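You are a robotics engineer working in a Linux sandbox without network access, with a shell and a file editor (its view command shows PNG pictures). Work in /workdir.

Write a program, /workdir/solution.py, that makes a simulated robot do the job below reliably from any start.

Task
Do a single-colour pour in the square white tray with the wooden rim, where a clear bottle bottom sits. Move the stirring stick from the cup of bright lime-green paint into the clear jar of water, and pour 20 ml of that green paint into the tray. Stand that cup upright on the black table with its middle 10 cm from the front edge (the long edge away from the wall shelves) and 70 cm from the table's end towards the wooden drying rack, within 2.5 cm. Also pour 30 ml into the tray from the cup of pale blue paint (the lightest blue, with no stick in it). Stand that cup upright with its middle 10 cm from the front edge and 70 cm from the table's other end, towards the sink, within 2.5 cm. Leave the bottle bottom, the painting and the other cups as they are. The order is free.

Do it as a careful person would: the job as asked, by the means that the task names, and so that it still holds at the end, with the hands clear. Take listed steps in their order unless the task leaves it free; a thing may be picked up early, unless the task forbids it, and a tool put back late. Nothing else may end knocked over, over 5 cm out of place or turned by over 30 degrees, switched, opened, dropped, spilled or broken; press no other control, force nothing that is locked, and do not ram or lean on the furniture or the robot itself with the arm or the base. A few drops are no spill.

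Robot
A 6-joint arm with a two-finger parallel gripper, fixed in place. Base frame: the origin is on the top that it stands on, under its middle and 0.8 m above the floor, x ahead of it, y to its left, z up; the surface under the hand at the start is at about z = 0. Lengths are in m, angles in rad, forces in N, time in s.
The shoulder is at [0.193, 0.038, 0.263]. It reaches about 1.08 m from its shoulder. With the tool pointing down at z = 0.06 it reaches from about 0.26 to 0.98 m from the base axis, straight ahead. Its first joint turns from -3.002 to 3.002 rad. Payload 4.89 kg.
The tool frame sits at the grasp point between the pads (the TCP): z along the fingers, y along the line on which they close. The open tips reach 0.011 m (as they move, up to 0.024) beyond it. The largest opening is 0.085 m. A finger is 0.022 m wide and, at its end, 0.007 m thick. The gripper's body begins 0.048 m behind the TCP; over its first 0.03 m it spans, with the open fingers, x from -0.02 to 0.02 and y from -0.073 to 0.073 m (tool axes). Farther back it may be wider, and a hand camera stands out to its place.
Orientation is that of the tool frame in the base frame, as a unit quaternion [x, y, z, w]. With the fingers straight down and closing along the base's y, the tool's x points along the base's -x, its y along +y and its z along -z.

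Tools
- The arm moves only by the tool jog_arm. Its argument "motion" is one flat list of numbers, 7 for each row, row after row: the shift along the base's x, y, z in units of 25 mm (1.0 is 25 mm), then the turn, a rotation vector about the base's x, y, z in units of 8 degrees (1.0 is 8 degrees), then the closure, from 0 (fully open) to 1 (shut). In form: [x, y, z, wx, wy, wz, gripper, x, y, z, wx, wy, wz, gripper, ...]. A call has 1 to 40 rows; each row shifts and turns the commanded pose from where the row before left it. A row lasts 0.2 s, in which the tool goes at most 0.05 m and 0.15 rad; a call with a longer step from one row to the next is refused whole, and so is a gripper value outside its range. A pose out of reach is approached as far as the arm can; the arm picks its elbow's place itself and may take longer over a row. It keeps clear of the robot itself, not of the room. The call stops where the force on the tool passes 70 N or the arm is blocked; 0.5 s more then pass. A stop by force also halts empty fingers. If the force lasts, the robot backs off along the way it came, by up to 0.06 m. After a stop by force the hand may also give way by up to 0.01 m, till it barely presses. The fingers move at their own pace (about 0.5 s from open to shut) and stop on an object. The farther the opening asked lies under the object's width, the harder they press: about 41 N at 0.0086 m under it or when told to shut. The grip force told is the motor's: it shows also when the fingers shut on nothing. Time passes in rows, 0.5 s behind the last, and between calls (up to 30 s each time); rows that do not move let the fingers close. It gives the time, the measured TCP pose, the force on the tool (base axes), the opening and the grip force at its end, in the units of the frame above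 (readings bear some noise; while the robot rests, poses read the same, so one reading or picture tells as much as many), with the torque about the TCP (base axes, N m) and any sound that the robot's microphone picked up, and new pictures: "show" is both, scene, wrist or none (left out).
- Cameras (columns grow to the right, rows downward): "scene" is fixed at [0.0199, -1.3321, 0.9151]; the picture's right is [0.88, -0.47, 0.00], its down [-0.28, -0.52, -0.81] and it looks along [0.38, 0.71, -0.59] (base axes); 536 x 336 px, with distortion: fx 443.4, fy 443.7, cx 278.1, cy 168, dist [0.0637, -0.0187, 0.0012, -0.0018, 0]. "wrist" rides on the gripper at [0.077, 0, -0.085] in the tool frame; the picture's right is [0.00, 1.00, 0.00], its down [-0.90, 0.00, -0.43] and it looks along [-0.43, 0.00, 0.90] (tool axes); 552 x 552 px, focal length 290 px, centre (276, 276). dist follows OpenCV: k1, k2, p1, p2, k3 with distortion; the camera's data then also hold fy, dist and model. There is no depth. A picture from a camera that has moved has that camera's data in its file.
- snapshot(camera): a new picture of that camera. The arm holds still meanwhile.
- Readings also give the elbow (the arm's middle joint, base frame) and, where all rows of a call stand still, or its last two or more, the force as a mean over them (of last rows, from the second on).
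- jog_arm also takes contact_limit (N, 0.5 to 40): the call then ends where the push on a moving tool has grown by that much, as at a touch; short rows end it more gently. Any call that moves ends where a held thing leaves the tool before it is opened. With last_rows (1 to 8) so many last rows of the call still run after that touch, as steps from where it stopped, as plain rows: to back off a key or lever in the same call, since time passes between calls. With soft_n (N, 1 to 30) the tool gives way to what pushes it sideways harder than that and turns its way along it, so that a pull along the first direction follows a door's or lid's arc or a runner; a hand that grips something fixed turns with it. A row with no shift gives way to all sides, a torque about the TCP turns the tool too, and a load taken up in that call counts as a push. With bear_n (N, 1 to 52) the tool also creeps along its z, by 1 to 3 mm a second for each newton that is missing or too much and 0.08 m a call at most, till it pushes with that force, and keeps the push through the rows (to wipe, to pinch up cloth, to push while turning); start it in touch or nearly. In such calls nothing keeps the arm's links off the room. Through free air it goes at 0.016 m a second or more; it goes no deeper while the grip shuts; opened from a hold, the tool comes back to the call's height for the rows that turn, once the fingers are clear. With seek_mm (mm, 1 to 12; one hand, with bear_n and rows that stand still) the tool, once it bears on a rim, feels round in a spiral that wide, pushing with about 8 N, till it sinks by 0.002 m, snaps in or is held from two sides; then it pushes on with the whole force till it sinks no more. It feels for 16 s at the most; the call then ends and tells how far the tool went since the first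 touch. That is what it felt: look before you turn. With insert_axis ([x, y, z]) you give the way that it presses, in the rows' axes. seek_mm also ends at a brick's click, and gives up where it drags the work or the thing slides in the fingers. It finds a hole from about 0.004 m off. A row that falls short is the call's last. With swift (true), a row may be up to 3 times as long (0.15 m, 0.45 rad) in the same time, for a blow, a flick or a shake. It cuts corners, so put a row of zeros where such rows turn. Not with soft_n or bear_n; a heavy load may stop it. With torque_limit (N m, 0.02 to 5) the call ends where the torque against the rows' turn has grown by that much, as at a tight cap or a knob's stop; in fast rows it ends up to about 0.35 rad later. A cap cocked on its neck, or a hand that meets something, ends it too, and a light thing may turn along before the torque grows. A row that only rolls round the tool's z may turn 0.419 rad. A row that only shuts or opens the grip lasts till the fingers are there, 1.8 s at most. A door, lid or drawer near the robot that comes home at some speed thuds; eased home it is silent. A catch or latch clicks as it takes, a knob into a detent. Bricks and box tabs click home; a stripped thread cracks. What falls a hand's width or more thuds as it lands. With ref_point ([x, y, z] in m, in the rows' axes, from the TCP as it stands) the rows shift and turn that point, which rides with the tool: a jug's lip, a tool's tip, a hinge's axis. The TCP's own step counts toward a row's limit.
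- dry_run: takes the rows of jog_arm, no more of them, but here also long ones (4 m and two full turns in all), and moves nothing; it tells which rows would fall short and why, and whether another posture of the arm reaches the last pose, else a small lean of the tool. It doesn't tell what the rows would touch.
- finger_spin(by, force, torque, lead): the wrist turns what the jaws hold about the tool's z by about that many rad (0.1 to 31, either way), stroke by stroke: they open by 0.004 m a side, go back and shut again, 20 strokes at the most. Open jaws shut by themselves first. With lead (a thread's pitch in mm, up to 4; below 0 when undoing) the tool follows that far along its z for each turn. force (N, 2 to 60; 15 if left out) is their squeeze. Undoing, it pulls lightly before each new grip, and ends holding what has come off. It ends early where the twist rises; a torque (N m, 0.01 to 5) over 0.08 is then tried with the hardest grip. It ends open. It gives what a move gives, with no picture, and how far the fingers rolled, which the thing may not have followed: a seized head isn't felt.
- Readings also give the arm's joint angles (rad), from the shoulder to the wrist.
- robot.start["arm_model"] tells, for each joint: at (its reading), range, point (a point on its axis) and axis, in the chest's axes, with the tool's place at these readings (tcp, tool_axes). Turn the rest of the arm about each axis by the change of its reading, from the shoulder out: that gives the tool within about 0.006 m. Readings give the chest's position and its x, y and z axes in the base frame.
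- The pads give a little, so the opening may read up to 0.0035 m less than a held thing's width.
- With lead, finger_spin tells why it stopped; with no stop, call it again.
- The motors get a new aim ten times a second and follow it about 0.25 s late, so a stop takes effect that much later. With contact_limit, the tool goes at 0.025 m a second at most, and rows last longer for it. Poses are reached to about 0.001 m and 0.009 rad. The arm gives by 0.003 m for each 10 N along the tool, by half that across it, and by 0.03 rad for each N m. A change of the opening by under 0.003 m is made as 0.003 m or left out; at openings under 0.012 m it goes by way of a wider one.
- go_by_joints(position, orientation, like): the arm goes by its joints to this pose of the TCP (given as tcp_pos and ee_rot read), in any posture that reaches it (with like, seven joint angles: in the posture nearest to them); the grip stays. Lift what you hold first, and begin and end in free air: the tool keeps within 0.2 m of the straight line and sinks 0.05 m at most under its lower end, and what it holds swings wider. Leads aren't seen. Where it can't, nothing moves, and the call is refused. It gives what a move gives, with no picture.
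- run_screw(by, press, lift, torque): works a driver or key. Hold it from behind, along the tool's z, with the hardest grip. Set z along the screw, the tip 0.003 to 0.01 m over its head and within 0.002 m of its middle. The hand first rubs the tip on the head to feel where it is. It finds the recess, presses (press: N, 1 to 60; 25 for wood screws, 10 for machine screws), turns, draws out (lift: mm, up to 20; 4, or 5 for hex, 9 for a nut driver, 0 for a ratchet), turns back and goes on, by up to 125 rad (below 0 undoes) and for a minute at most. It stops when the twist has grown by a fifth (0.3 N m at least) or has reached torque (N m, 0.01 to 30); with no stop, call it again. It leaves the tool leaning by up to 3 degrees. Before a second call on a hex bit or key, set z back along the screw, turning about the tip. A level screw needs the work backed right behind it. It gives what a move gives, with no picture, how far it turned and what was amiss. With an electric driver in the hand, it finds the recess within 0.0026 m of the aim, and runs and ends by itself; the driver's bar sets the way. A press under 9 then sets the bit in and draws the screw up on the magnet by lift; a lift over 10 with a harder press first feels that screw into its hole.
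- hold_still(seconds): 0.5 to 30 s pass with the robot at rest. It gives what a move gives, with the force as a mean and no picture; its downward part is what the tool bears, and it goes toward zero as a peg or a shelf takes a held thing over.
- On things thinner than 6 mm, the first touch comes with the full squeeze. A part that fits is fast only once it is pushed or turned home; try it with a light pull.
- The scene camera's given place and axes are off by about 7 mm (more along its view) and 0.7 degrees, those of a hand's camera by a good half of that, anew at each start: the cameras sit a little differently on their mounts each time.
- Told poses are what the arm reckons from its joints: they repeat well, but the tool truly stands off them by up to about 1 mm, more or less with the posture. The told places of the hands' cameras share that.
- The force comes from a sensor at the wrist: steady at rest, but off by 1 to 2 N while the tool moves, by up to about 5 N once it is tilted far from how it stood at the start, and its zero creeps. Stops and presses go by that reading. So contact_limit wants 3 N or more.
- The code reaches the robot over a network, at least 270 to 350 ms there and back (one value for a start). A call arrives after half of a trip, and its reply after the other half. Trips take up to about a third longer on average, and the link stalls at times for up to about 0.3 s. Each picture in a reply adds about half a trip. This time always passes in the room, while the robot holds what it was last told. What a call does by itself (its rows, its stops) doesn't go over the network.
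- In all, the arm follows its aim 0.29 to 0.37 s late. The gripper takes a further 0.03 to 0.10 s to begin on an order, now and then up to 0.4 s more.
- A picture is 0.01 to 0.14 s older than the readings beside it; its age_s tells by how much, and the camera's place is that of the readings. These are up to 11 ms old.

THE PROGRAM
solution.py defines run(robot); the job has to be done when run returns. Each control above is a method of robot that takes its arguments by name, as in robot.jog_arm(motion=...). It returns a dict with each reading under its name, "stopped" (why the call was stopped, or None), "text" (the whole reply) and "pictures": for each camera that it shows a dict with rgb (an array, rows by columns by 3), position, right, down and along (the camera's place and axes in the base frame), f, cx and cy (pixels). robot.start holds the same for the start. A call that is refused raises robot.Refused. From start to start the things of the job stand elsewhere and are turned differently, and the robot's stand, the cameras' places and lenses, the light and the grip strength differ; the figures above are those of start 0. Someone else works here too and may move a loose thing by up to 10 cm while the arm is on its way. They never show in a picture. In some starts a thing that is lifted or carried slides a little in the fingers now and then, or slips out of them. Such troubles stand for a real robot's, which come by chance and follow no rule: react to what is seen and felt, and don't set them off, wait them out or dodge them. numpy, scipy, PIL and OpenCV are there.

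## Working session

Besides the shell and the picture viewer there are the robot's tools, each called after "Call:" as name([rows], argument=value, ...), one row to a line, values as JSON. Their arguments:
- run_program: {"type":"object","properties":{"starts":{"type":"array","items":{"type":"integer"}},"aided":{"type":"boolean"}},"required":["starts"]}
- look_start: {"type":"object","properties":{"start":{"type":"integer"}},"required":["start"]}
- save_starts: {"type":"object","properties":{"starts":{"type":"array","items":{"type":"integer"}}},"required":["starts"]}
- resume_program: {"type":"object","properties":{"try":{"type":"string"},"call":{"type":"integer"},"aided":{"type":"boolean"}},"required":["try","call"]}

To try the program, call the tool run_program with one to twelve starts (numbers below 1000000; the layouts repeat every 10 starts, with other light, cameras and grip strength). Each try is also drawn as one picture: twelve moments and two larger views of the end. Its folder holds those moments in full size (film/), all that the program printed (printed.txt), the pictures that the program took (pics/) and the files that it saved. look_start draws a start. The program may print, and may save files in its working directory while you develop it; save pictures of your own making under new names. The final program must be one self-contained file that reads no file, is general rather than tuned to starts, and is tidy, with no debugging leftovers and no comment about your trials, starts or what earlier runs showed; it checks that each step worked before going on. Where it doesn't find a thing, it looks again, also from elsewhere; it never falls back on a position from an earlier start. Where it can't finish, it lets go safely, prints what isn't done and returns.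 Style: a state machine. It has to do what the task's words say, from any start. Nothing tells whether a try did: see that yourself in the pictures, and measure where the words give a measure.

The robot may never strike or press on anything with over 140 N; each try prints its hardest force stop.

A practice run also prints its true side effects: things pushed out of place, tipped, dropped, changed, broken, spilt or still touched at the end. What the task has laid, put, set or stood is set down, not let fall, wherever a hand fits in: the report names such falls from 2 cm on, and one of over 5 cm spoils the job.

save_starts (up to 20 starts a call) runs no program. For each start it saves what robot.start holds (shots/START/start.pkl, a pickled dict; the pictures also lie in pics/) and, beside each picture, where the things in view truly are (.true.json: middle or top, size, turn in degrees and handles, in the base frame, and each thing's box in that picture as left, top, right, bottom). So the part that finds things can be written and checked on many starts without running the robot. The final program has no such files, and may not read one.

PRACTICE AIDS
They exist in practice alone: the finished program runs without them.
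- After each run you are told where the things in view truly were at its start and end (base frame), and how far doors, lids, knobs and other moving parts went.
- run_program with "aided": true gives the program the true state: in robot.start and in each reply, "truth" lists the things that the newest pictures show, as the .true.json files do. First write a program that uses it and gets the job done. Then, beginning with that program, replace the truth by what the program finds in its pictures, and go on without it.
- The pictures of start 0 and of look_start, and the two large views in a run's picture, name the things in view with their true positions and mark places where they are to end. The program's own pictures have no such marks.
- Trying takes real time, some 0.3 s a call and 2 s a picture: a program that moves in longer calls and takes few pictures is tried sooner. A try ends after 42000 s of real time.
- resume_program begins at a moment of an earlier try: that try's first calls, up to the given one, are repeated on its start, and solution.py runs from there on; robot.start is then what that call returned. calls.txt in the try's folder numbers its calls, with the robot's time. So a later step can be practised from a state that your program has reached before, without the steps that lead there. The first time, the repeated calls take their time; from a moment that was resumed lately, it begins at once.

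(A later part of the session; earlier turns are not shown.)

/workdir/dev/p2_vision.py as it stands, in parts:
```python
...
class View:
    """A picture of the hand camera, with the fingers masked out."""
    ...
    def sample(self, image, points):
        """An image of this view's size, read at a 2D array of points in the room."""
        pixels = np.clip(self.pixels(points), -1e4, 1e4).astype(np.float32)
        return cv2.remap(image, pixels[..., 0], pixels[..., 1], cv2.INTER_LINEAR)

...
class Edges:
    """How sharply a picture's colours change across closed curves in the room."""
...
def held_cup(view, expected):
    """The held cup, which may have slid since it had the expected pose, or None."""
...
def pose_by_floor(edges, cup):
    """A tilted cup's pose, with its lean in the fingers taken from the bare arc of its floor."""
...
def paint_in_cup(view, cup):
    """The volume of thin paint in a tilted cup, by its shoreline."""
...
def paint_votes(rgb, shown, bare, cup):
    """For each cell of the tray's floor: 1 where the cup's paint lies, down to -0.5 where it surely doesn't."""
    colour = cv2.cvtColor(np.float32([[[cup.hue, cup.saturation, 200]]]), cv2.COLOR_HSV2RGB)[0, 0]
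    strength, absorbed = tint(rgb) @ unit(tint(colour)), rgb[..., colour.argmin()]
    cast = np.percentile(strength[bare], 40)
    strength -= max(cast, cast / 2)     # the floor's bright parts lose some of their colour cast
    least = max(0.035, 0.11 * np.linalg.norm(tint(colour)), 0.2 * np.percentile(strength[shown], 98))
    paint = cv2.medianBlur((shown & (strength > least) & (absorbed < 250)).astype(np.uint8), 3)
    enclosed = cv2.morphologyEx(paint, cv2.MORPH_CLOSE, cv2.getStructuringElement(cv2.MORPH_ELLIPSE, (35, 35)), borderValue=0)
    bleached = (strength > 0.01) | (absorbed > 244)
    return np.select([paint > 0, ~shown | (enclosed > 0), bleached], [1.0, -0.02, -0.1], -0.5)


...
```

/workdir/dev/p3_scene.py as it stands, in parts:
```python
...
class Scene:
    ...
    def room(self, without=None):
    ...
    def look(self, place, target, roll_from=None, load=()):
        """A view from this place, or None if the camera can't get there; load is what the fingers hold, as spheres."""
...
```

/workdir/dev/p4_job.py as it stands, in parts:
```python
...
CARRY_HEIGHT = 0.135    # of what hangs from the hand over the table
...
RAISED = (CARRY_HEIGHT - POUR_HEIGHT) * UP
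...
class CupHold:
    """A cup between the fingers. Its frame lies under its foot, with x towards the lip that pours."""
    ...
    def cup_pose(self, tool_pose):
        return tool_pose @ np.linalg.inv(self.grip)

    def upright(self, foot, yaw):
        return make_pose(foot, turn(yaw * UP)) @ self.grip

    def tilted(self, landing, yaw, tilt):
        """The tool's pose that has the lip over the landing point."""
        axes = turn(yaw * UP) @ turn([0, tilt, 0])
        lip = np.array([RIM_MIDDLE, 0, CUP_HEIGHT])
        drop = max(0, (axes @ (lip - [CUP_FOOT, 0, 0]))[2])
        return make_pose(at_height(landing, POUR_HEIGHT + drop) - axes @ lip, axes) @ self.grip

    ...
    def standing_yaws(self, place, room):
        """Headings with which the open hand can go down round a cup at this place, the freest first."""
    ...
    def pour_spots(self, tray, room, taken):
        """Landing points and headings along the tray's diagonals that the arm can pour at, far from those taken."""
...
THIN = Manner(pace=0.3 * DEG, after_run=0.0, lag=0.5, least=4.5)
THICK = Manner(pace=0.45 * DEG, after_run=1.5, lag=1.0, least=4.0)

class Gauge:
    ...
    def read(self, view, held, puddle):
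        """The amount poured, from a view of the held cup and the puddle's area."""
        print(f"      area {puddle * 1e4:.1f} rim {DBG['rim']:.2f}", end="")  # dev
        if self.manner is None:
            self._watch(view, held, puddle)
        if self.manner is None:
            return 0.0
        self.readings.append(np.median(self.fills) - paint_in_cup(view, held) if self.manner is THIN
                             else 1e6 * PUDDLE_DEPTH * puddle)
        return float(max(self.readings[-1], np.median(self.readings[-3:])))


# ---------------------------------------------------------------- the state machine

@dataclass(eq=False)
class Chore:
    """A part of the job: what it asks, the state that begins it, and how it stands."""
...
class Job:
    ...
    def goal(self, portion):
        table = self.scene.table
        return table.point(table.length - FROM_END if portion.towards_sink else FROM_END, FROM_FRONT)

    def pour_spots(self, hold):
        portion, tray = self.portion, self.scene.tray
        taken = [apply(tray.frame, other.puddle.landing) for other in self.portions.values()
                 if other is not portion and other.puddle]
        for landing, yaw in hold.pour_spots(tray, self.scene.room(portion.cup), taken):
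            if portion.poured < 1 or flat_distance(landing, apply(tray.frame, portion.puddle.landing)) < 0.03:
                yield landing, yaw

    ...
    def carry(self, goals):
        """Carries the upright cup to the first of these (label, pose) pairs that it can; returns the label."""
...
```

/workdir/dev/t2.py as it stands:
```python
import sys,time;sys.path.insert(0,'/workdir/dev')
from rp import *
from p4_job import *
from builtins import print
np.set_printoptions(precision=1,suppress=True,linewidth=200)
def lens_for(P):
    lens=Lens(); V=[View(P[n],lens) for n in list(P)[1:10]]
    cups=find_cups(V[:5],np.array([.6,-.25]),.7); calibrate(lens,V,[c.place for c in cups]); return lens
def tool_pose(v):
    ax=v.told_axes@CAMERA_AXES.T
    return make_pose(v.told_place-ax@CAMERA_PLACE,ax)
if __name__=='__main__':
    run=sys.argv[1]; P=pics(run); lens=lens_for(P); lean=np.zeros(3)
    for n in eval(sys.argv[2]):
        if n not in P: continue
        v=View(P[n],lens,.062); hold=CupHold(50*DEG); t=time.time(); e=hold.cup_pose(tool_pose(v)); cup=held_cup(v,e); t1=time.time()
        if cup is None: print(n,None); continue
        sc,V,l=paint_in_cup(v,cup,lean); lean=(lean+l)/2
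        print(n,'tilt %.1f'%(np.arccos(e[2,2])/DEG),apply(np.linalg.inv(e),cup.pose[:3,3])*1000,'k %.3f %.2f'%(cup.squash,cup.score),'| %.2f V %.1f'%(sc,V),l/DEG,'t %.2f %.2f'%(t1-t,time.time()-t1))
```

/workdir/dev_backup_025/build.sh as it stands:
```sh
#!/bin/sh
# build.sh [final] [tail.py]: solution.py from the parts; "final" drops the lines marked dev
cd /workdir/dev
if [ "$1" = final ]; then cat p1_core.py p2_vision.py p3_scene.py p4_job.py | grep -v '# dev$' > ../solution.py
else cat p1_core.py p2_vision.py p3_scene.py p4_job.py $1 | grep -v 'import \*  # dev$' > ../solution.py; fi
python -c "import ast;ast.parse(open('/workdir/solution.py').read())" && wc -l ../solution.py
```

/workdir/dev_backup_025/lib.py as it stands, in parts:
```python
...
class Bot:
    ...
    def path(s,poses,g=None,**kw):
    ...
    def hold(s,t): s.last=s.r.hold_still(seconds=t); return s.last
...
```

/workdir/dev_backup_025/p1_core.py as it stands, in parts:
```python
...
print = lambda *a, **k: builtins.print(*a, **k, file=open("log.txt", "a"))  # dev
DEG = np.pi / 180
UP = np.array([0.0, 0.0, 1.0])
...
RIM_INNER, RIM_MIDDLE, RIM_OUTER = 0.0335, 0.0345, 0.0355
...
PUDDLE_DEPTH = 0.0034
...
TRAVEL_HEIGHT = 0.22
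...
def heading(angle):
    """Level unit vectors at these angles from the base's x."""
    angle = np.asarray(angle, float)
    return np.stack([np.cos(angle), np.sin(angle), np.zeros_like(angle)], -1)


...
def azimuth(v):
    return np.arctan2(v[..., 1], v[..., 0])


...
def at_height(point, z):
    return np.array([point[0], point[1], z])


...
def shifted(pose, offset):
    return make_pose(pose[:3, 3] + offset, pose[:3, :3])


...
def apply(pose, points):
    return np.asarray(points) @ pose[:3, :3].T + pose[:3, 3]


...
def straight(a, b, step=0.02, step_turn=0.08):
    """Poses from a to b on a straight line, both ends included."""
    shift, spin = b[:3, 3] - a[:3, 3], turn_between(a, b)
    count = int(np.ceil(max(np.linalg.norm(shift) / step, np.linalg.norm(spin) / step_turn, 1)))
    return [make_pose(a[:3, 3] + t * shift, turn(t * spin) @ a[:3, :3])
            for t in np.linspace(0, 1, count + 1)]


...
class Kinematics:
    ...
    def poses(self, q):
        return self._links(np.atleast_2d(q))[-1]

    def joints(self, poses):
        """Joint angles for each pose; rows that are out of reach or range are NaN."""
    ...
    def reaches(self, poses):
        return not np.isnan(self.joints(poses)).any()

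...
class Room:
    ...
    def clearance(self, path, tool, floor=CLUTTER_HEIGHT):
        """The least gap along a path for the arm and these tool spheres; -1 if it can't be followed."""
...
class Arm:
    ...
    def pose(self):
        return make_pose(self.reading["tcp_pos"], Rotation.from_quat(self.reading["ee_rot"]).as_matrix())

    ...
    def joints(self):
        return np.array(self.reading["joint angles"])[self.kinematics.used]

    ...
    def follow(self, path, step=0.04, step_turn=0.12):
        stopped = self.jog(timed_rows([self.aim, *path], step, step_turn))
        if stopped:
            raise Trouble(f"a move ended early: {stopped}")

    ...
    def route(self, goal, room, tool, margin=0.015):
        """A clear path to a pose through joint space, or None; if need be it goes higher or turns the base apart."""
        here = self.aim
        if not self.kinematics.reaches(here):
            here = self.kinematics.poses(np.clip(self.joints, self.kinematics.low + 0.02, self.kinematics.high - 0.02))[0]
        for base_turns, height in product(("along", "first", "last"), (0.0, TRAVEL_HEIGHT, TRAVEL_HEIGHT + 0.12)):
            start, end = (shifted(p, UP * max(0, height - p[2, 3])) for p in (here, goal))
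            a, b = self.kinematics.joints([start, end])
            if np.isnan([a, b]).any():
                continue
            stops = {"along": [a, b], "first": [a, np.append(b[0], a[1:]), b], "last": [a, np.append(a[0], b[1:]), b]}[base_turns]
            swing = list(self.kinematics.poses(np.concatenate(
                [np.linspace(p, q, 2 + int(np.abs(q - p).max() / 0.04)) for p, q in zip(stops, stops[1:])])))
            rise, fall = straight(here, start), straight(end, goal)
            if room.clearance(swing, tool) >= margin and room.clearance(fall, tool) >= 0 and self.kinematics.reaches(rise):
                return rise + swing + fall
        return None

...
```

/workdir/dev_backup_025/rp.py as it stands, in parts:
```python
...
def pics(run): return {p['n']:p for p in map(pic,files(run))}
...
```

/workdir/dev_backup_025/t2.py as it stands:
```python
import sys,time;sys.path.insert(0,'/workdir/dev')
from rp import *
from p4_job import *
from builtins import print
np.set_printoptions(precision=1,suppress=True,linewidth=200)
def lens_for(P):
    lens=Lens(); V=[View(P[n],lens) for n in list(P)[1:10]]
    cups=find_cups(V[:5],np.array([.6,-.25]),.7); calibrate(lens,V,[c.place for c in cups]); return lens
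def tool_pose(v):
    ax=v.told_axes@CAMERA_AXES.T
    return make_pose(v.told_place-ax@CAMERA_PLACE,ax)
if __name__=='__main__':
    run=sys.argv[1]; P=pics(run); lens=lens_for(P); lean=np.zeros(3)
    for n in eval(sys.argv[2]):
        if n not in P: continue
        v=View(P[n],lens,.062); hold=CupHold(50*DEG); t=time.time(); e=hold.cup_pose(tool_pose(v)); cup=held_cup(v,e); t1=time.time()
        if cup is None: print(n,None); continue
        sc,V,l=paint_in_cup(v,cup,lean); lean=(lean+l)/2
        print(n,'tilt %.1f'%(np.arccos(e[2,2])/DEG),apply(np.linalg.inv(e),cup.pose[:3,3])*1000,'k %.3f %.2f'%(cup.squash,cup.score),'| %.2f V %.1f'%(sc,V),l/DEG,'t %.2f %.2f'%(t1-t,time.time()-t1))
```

```bash
cd /workdir && python3 - <<'EOF'
p='dev/p2_vision.py'; s=open(p).read()
old="""    bleached = (strength > 0.01) | (absorbed > 244)
    return np.select([paint > 0, ~shown | (enclosed > 0), bleached], [1.0, -0.02, -0.1], -0.5)
"""
new="""    burnt_out = shown & ((absorbed > 250) | ((rgb.max(-1) > 252) & (strength > 0.01)))
    doubtful = (strength > 0.01) | (absorbed > 244)
    return np.select([paint > 0, burnt_out, ~shown | (enclosed > 0), doubtful], [1.0, -0.004, -0.02, -0.1], -0.5)
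"""
assert old in s; s=s.replace(old,new); open(p,'w').write(s)
p='dev/p4_job.py'; s=open(p).read()
old=s[s.index("        self.readings.append(np.median(self.fills) - paint_in_cup"):s.index("\n\n# ---------------------------------------------------------------- the state machine")]
print(old)
new="""        if self.manner is THIN:
            self.readings.append(np.median(self.fills) - paint_in_cup(view, held))
            borne_out = np.median(self.readings[-3:])
        else:
            self.readings.append(1e6 * PUDDLE_DEPTH * puddle)
            borne_out = min(sorted(self.readings)[-2:])     # glare can hide a puddle, but it never shrinks
        return float(max(self.readings[-1], borne_out))
"""
s=s.replace(old,new).replace("after_run=1.5, lag=1.0, least=4.0","after_run=1.5, lag=1.0, least=3.5"); open(p,'w').write(s)
EOF
cat > dev/t_gush.py <<'EOF'
import sys;sys.path.insert(0,'/workdir/dev')
from t2 import *
for run in ('025_start22','029_start22'):
    P=pics(run); lens=lens_for(P); print(run)
    for n in P:
        if not 100<n<150: continue
        v=View(P[n],lens,.062); hold=CupHold(50*DEG); e=hold.cup_pose(tool_pose(v)); tilt=np.arccos(e[2,2])/DEG
        if tilt<60: continue
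        cup=held_cup(v,e)
        if cup: print(n,'tilt %.1f'%tilt,apply(np.linalg.inv(e),cup.pose[:3,3])*1000,'floor tilt %.1f'%(np.arccos(pose_by_floor(Edges(v,.8),cup)[2,2])/DEG),'V %.0f'%paint_in_cup(v,cup))
EOF
python3 dev/t_gush.py; grep -m1 -B2 -A7 "thin False" runs/029_start22/log.txt | cut -c1-140
```

```text
        self.readings.append(np.median(self.fills) - paint_in_cup(view, held) if self.manner is THIN
                             else 1e6 * PUDDLE_DEPTH * puddle)
        return float(max(self.readings[-1], np.median(self.readings[-3:])))

025_start22
102 tilt 63.3 [ 0.8  0.4 -1.6] floor tilt 63.6 V 39
104 tilt 64.2 [ 0.8  0.4 -1.6] floor tilt 64.2 V 41
106 tilt 65.6 [ 0.8  0.4 -1.6] floor tilt 65.6 V 45
108 tilt 66.6 [ 0.8  0.4 -1.2] floor tilt 66.6 V 45
111 tilt 67.5 [ 0.8  0.4 -1.2] floor tilt 67.0 V 47
113 tilt 68.6 [ 0.8  0.4 -1.6] floor tilt 67.8 V 52
115 tilt 69.9 [ 0.8  0.4 -1.2] floor tilt 69.1 V 40
117 tilt 70.9 [ 0.8  0.4 -1.2] floor tilt 70.2 V 39
119 tilt 71.9 [ 0.8  0.4 -1.2] floor tilt 70.9 V 44
121 tilt 72.8 [ 0.8  0.4 -1.2] floor tilt 71.8 V 45
124 tilt 73.9 [ 0.8  0.4 -0.8] floor tilt 75.1 V 45
126 tilt 74.8 [ 0.8  0.4 -1.2] floor tilt 76.1 V 44
128 tilt 76.2 [ 1.   0.4 -0.4] floor tilt 77.5 V 34
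130 tilt 76.2 [ 1.   0.4 -1.2] floor tilt 75.5 V 37
132 tilt 64.1 [ 1.   0.4 -1.6] floor tilt 63.4 V 34
134 tilt 62.2 [ 1.   0.4 -1.2] floor tilt 63.7 V 27
029_start22
102 tilt 63.2 [ 1.   0.6 -1.6] floor tilt 63.4 V 47
104 tilt 64.1 [ 0.8  0.6 -1.6] floor tilt 64.4 V 40
106 tilt 65.3 [ 1.   0.4 -1.6] floor tilt 65.6 V 45
108 tilt 66.4 [ 0.8  0.4 -1.6] floor tilt 66.6 V 47
111 tilt 67.4 [ 0.8  0.4 -1.6] floor tilt 65.9 V 51
113 tilt 68.3 [ 1.   0.4 -2. ] floor tilt 66.6 V 54
115 tilt 69.7 [ 1.   0.4 -2. ] floor tilt 68.0 V 47
117 tilt 70.7 [ 1.   0.6 -1.2] floor tilt 68.9 V 48
119 tilt 71.8 [ 1.   0.6 -0.8] floor tilt 69.8 V 48
121 tilt 72.6 [ 1.   0.6 -1.2] floor tilt 70.6 V 47
124 tilt 73.3 [ 1.   0.6 -1.2] floor tilt 70.8 V 38
126 tilt 74.4 [ 1.   0.6 -2. ] floor tilt 75.9 V 30
128 tilt 75.1 [ 0.8  0.6 -1.6] floor tilt 72.4 V 38
130 tilt 75.8 [ 1.2  0.6 -1.6] floor tilt 73.4 V 37
132 tilt 76.7 [ 1.   0.6 -1.6] floor tilt 73.9 V 29
134 tilt 64.8 [ 0.8  0.4 -1.6] floor tilt 61.8 V 32
137 tilt 62.9 [ 1.   0.6 -1.2] floor tilt 64.1 V 24
139 tilt 60.5 [ 1.   0.6 -1.6] floor tilt 61.7 V 23
      area 0.0 rim 0.67      film 0.53 level 62.4    198.1 tilt 68.6 poured 0.0 flow 0.00
      area 0.0 rim 0.67      film 0.55 level 47.1    200.1 tilt 69.7 poured 0.0 flow 0.00
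      area 6.1 rim 0.66      film 0.55 level 48.2  thin False scatter 14 full 45.2    202.0 tilt 70.8 poured 2.1 flow 1.10
      area 13.8 rim 0.66    203.9 tilt 71.7 poured 4.7 flow 1.38
      area 20.0 rim 0.65    205.8 tilt 72.5 poured 6.8 flow 1.11
      area 26.4 rim 0.65    207.7 tilt 73.4 poured 9.0 flow 1.14
      area 33.0 rim 0.65    209.6 tilt 74.3 poured 11.2 flow 1.18
      area 39.8 rim 0.65    211.4 tilt 75.1 poured 13.5 flow 1.28
      area 45.3 rim 0.65    213.3 tilt 75.9 poured 15.4 flow 0.99
      area 50.3 rim 0.65    215.2 tilt 76.8 poured 17.1 flow 0.90
```

```bash
cd /workdir && grep -n '.\{121,\}' dev/p[1-4]*.py | grep -v '# dev$'
```

```text
dev/p1_core.py:382:            here = self.kinematics.poses(np.clip(self.joints, self.kinematics.low + 0.02, self.kinematics.high - 0.02))[0]
dev/p1_core.py:388:            stops = {"along": [a, b], "first": [a, np.append(b[0], a[1:]), b], "last": [a, np.append(a[0], b[1:]), b]}[base_turns]
dev/p1_core.py:392:            if room.clearance(swing, tool) >= margin and room.clearance(fall, tool) >= 0 and self.kinematics.reaches(rise):
dev/p2_vision.py:238:    rim = view.sample(view.rgb.min(2), centre + np.linspace(RIM_INNER - 0.001, RIM_OUTER + 0.001, 5)[:, None, None] * spokes)
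dev/p2_vision.py:513:    enclosed = cv2.morphologyEx(paint, cv2.MORPH_CLOSE, cv2.getStructuringElement(cv2.MORPH_ELLIPSE, (35, 35)), borderValue=0)
dev/p3_scene.py:101:                view = self.look(place + (0.6 + 0.05 * attempt) * UP, place + way * (0.45 + 0.3 * attempt) * towards_tray)
dev/p4_job.py:195:        self.portions = {Chore(f"pouring from the {portion.name} cup and standing it in its place", self.pick_cup): portion
dev/p4_job.py:347:            if hold.standing_yaws(self.goal(portion), room) and (portion.measured_out or next(self.pour_spots(hold), None)):
dev/p4_job.py:407:            yaw = self.carry((yaw, hold.upright(at_height(scene.tray.place - distance * heading(yaw), CARRY_HEIGHT + 0.03), yaw))
dev/p4_job.py:421:        self.landing, self.yaw = self.carry((spot, shifted(hold.tilted(*spot, 0), RAISED)) for spot in self.pour_spots(hold))
dev/p4_job.py:431:        self.arm.follow([self.hold.tilted(self.landing, self.yaw, between) for between in np.linspace(self.tilt, tilt, 12)],
dev/p4_job.py:524:            arm.follow([self.hold.upright(at_height(cup[:3, 3], CARRY_HEIGHT), azimuth(cup[:3, 1]) - np.pi / 2)], 0.012, 0.08)
```

```bash
cd /workdir && python3 - <<'EOF'
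def sub(p,pairs):
    s=open(p).read()
    for a,b in pairs:
        assert s.count(a)==1,(p,a); s=s.replace(a,b)
    open(p,'w').write(s)
s=open('dev/p1_core.py').read()
old=s[s.index("        here = self.aim\n        if not self.kinematics.reaches(here):"):s.index("                return rise + swing + fall")]
sub('dev/p1_core.py',[(old,'''        kinematics, here = self.kinematics, self.aim
        if not kinematics.reaches(here):
            here = kinematics.poses(np.clip(self.joints, kinematics.low + 0.02, kinematics.high - 0.02))[0]
        for base_turns, height in product(("along", "first", "last"), (0.0, TRAVEL_HEIGHT, TRAVEL_HEIGHT + 0.12)):
            start, end = (shifted(p, UP * max(0, height - p[2, 3])) for p in (here, goal))
            a, b = kinematics.joints([start, end])
            if np.isnan([a, b]).any():
                continue
            between = {"along": [], "first": [np.append(b[0], a[1:])], "last": [np.append(a[0], b[1:])]}
            stops = [a, *between[base_turns], b]
            swing = list(kinematics.poses(np.concatenate(
                [np.linspace(p, q, 2 + int(np.abs(q - p).max() / 0.04)) for p, q in zip(stops, stops[1:])])))
            rise, fall = straight(here, start), straight(end, goal)
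            if room.clearance(swing, tool) >= margin and room.clearance(fall, tool) >= 0 and kinematics.reaches(rise):
''')])
sub('dev/p2_vision.py',[
("    rim = view.sample(view.rgb.min(2), centre + np.linspace(RIM_INNER - 0.001, RIM_OUTER + 0.001, 5)[:, None, None] * spokes)\n",
 "    radii = np.linspace(RIM_INNER - 0.001, RIM_OUTER + 0.001, 5)\n    rim = view.sample(view.rgb.min(2), centre + radii[:, None, None] * spokes)\n"),
("    enclosed = cv2.morphologyEx(paint, cv2.MORPH_CLOSE, cv2.getStructuringElement(cv2.MORPH_ELLIPSE, (35, 35)), borderValue=0)\n",
 "    disc = cv2.getStructuringElement(cv2.MORPH_ELLIPSE, (35, 35))\n    enclosed = cv2.morphologyEx(paint, cv2.MORPH_CLOSE, disc, borderValue=0)\n")])
sub('dev/p3_scene.py',[("                view = self.look(place + (0.6 + 0.05 * attempt) * UP, place + way * (0.45 + 0.3 * attempt) * towards_tray)\n",
"                target = place + way * (0.45 + 0.3 * attempt) * towards_tray\n                view = self.look(place + (0.6 + 0.05 * attempt) * UP, target)\n")])
sub('dev/p4_job.py',[
('''        self.portions = {Chore(f"pouring from the {portion.name} cup and standing it in its place", self.pick_cup): portion
                         for portion in portions}
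''','''        self.portions = {Chore(f"pouring from the {portion.name} cup and standing it in its place", self.pick_cup):
                         portion for portion in portions}
'''),
('''            if hold.standing_yaws(self.goal(portion), room) and (portion.measured_out or next(self.pour_spots(hold), None)):
''','''            if (hold.standing_yaws(self.goal(portion), room)
                    and (portion.measured_out or next(self.pour_spots(hold), None))):
'''),
('''            yaw = self.carry((yaw, hold.upright(at_height(scene.tray.place - distance * heading(yaw), CARRY_HEIGHT + 0.03), yaw))
                             for yaw in yaws)
''','''            above = at_height(scene.tray.place, CARRY_HEIGHT + 0.03)
            yaw = self.carry((yaw, hold.upright(above - distance * heading(yaw), yaw)) for yaw in yaws)
'''),
('''        self.landing, self.yaw = self.carry((spot, shifted(hold.tilted(*spot, 0), RAISED)) for spot in self.pour_spots(hold))
''','''        self.landing, self.yaw = self.carry((spot, shifted(hold.tilted(*spot, 0), RAISED))
                                            for spot in self.pour_spots(hold))
'''),
('''        self.arm.follow([self.hold.tilted(self.landing, self.yaw, between) for between in np.linspace(self.tilt, tilt, 12)],
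                        0.012, step_turn)
''','''        path = [self.hold.tilted(self.landing, self.yaw, between) for between in np.linspace(self.tilt, tilt, 12)]
        self.arm.follow(path, 0.012, step_turn)
'''),
('''            arm.follow([self.hold.upright(at_height(cup[:3, 3], CARRY_HEIGHT), azimuth(cup[:3, 1]) - np.pi / 2)], 0.012, 0.08)
''','''            upright = self.hold.upright(at_height(cup[:3, 3], CARRY_HEIGHT), azimuth(cup[:3, 1]) - np.pi / 2)
            arm.follow([upright], 0.012, 0.08)
''')])
EOF
dev/build.sh final && python3 - <<'EOF'
import ast,re
src=open('/workdir/solution.py').read(); t=ast.parse(src)
names=set()
for n in ast.walk(t):
    if isinstance(n,(ast.FunctionDef,ast.ClassDef)): names.add(n.name)
    elif isinstance(n,ast.Name) and isinstance(n.ctx,ast.Store): names.add(n.id)
    elif isinstance(n,ast.Attribute) and isinstance(n.ctx,ast.Store): names.add(n.attr)
    elif isinstance(n,ast.alias): names.add(n.asname or n.name)
print('used once:',[x for x in names if len(re.findall(r'\b'+re.escape(x)+r'\b',src))<2])
print('long',[i for i,l in enumerate(src.splitlines(),1) if len(l)>120],'triple blank',src.count('\n\n\n\n'),'open(' in src, 'truth' in src)
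EOF
python3 -c "import solution"; sed -n 1,30p dev/t_plan.py
```

```text
1820 ../solution.py
used once: []
long [] triple blank 0 False False
# offline: exact robot + true perception, other stands and jar places
import sys;sys.path.insert(0,'/workdir/dev')
import pickle,io,builtins,numpy as np
import p1_core,p2_vision,p3_scene,p4_job
from p4_job import *
for m in (p1_core,p2_vision,p3_scene,p4_job): m.print=lambda *a,**k: LOG.append(' '.join(map(str,a)))
from builtins import print
from truth import layout
from multiprocessing import Pool
LOG=[]
L1=layout(1); T={k:np.array([(L1[k]-L1['c'])@L1['u'],(L1[k]-L1['c'])@L1['v']]) for k in 'green pale blue aqua teal white turq navy tray'.split()}
STICKAZ=dict(green=-15,turq=103,navy=150,aqua=-17,blue=55,teal=13,white=-75)
class Robot:
    Refused=RuntimeError
    def __init__(s):
        s.start=pickle.load(open('/workdir/shots/1/start.pkl','rb')); s.r=dict(s.start); s.K=Kinematics(s.start)
        s.pose=make_pose(s.start['tcp_pos'],Rotation.from_quat(s.start['ee_rot']).as_matrix()); s.obj=0
    def jog_arm(s,motion,contact_limit=None):
        for row in np.reshape(motion,(-1,7)):
            s.pose=make_pose(s.pose[:3,3]+row[:3]*.025,turn(row[3:6]*8*DEG)@s.pose[:3,:3]); q=s.K.joints(s.pose)[0]
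            if np.isnan(q).any(): LOG.append('unreachable row'); q=np.array(s.r['joint angles'])[s.K.used]
        ja=np.array(s.r['joint angles']); ja[s.K.used]=q
        gap=np.interp(row[6],[0,.2,.3,.5,.7,1],[.085,.068,.06,.042,.025,0.002])
        s.r=dict(s.r,tcp_pos=s.pose[:3,3],ee_rot=Rotation.from_matrix(s.pose[:3,:3]).as_quat(),finger_gap=gap,grasp_force=15 if .05<gap<.066 else 0,stopped='touch' if contact_limit else None,time=s.r['time']+len(motion)/35+.8)
        s.r['joint angles']=ja; return s.r
def trial(a):
    (su,sv,yaw),jar=a; LOG.clear(); ang=-yaw*DEG; u=heading(ang); v=heading(ang+np.pi/2); c=-su*u-sv*v
    P=lambda p: c+p[0]*u+p[1]*v
    j=Job(Robot()); sc=j.scene
    sc.table=Table(c-.9535*u-.5035*v,u,1.907); sc.tray=Tray(P(T['tray']),ang); sc.jar=P(jar); cups={}
```

```bash
cd /workdir; wc -l solution.py; md5sum solution.py; ls runs | tail -5
```

```text
1820 solution.py
64bd78ded40e04540430e1294651ade1  solution.py
029_start142
029_start156
029_start20
029_start22
029_start29
```

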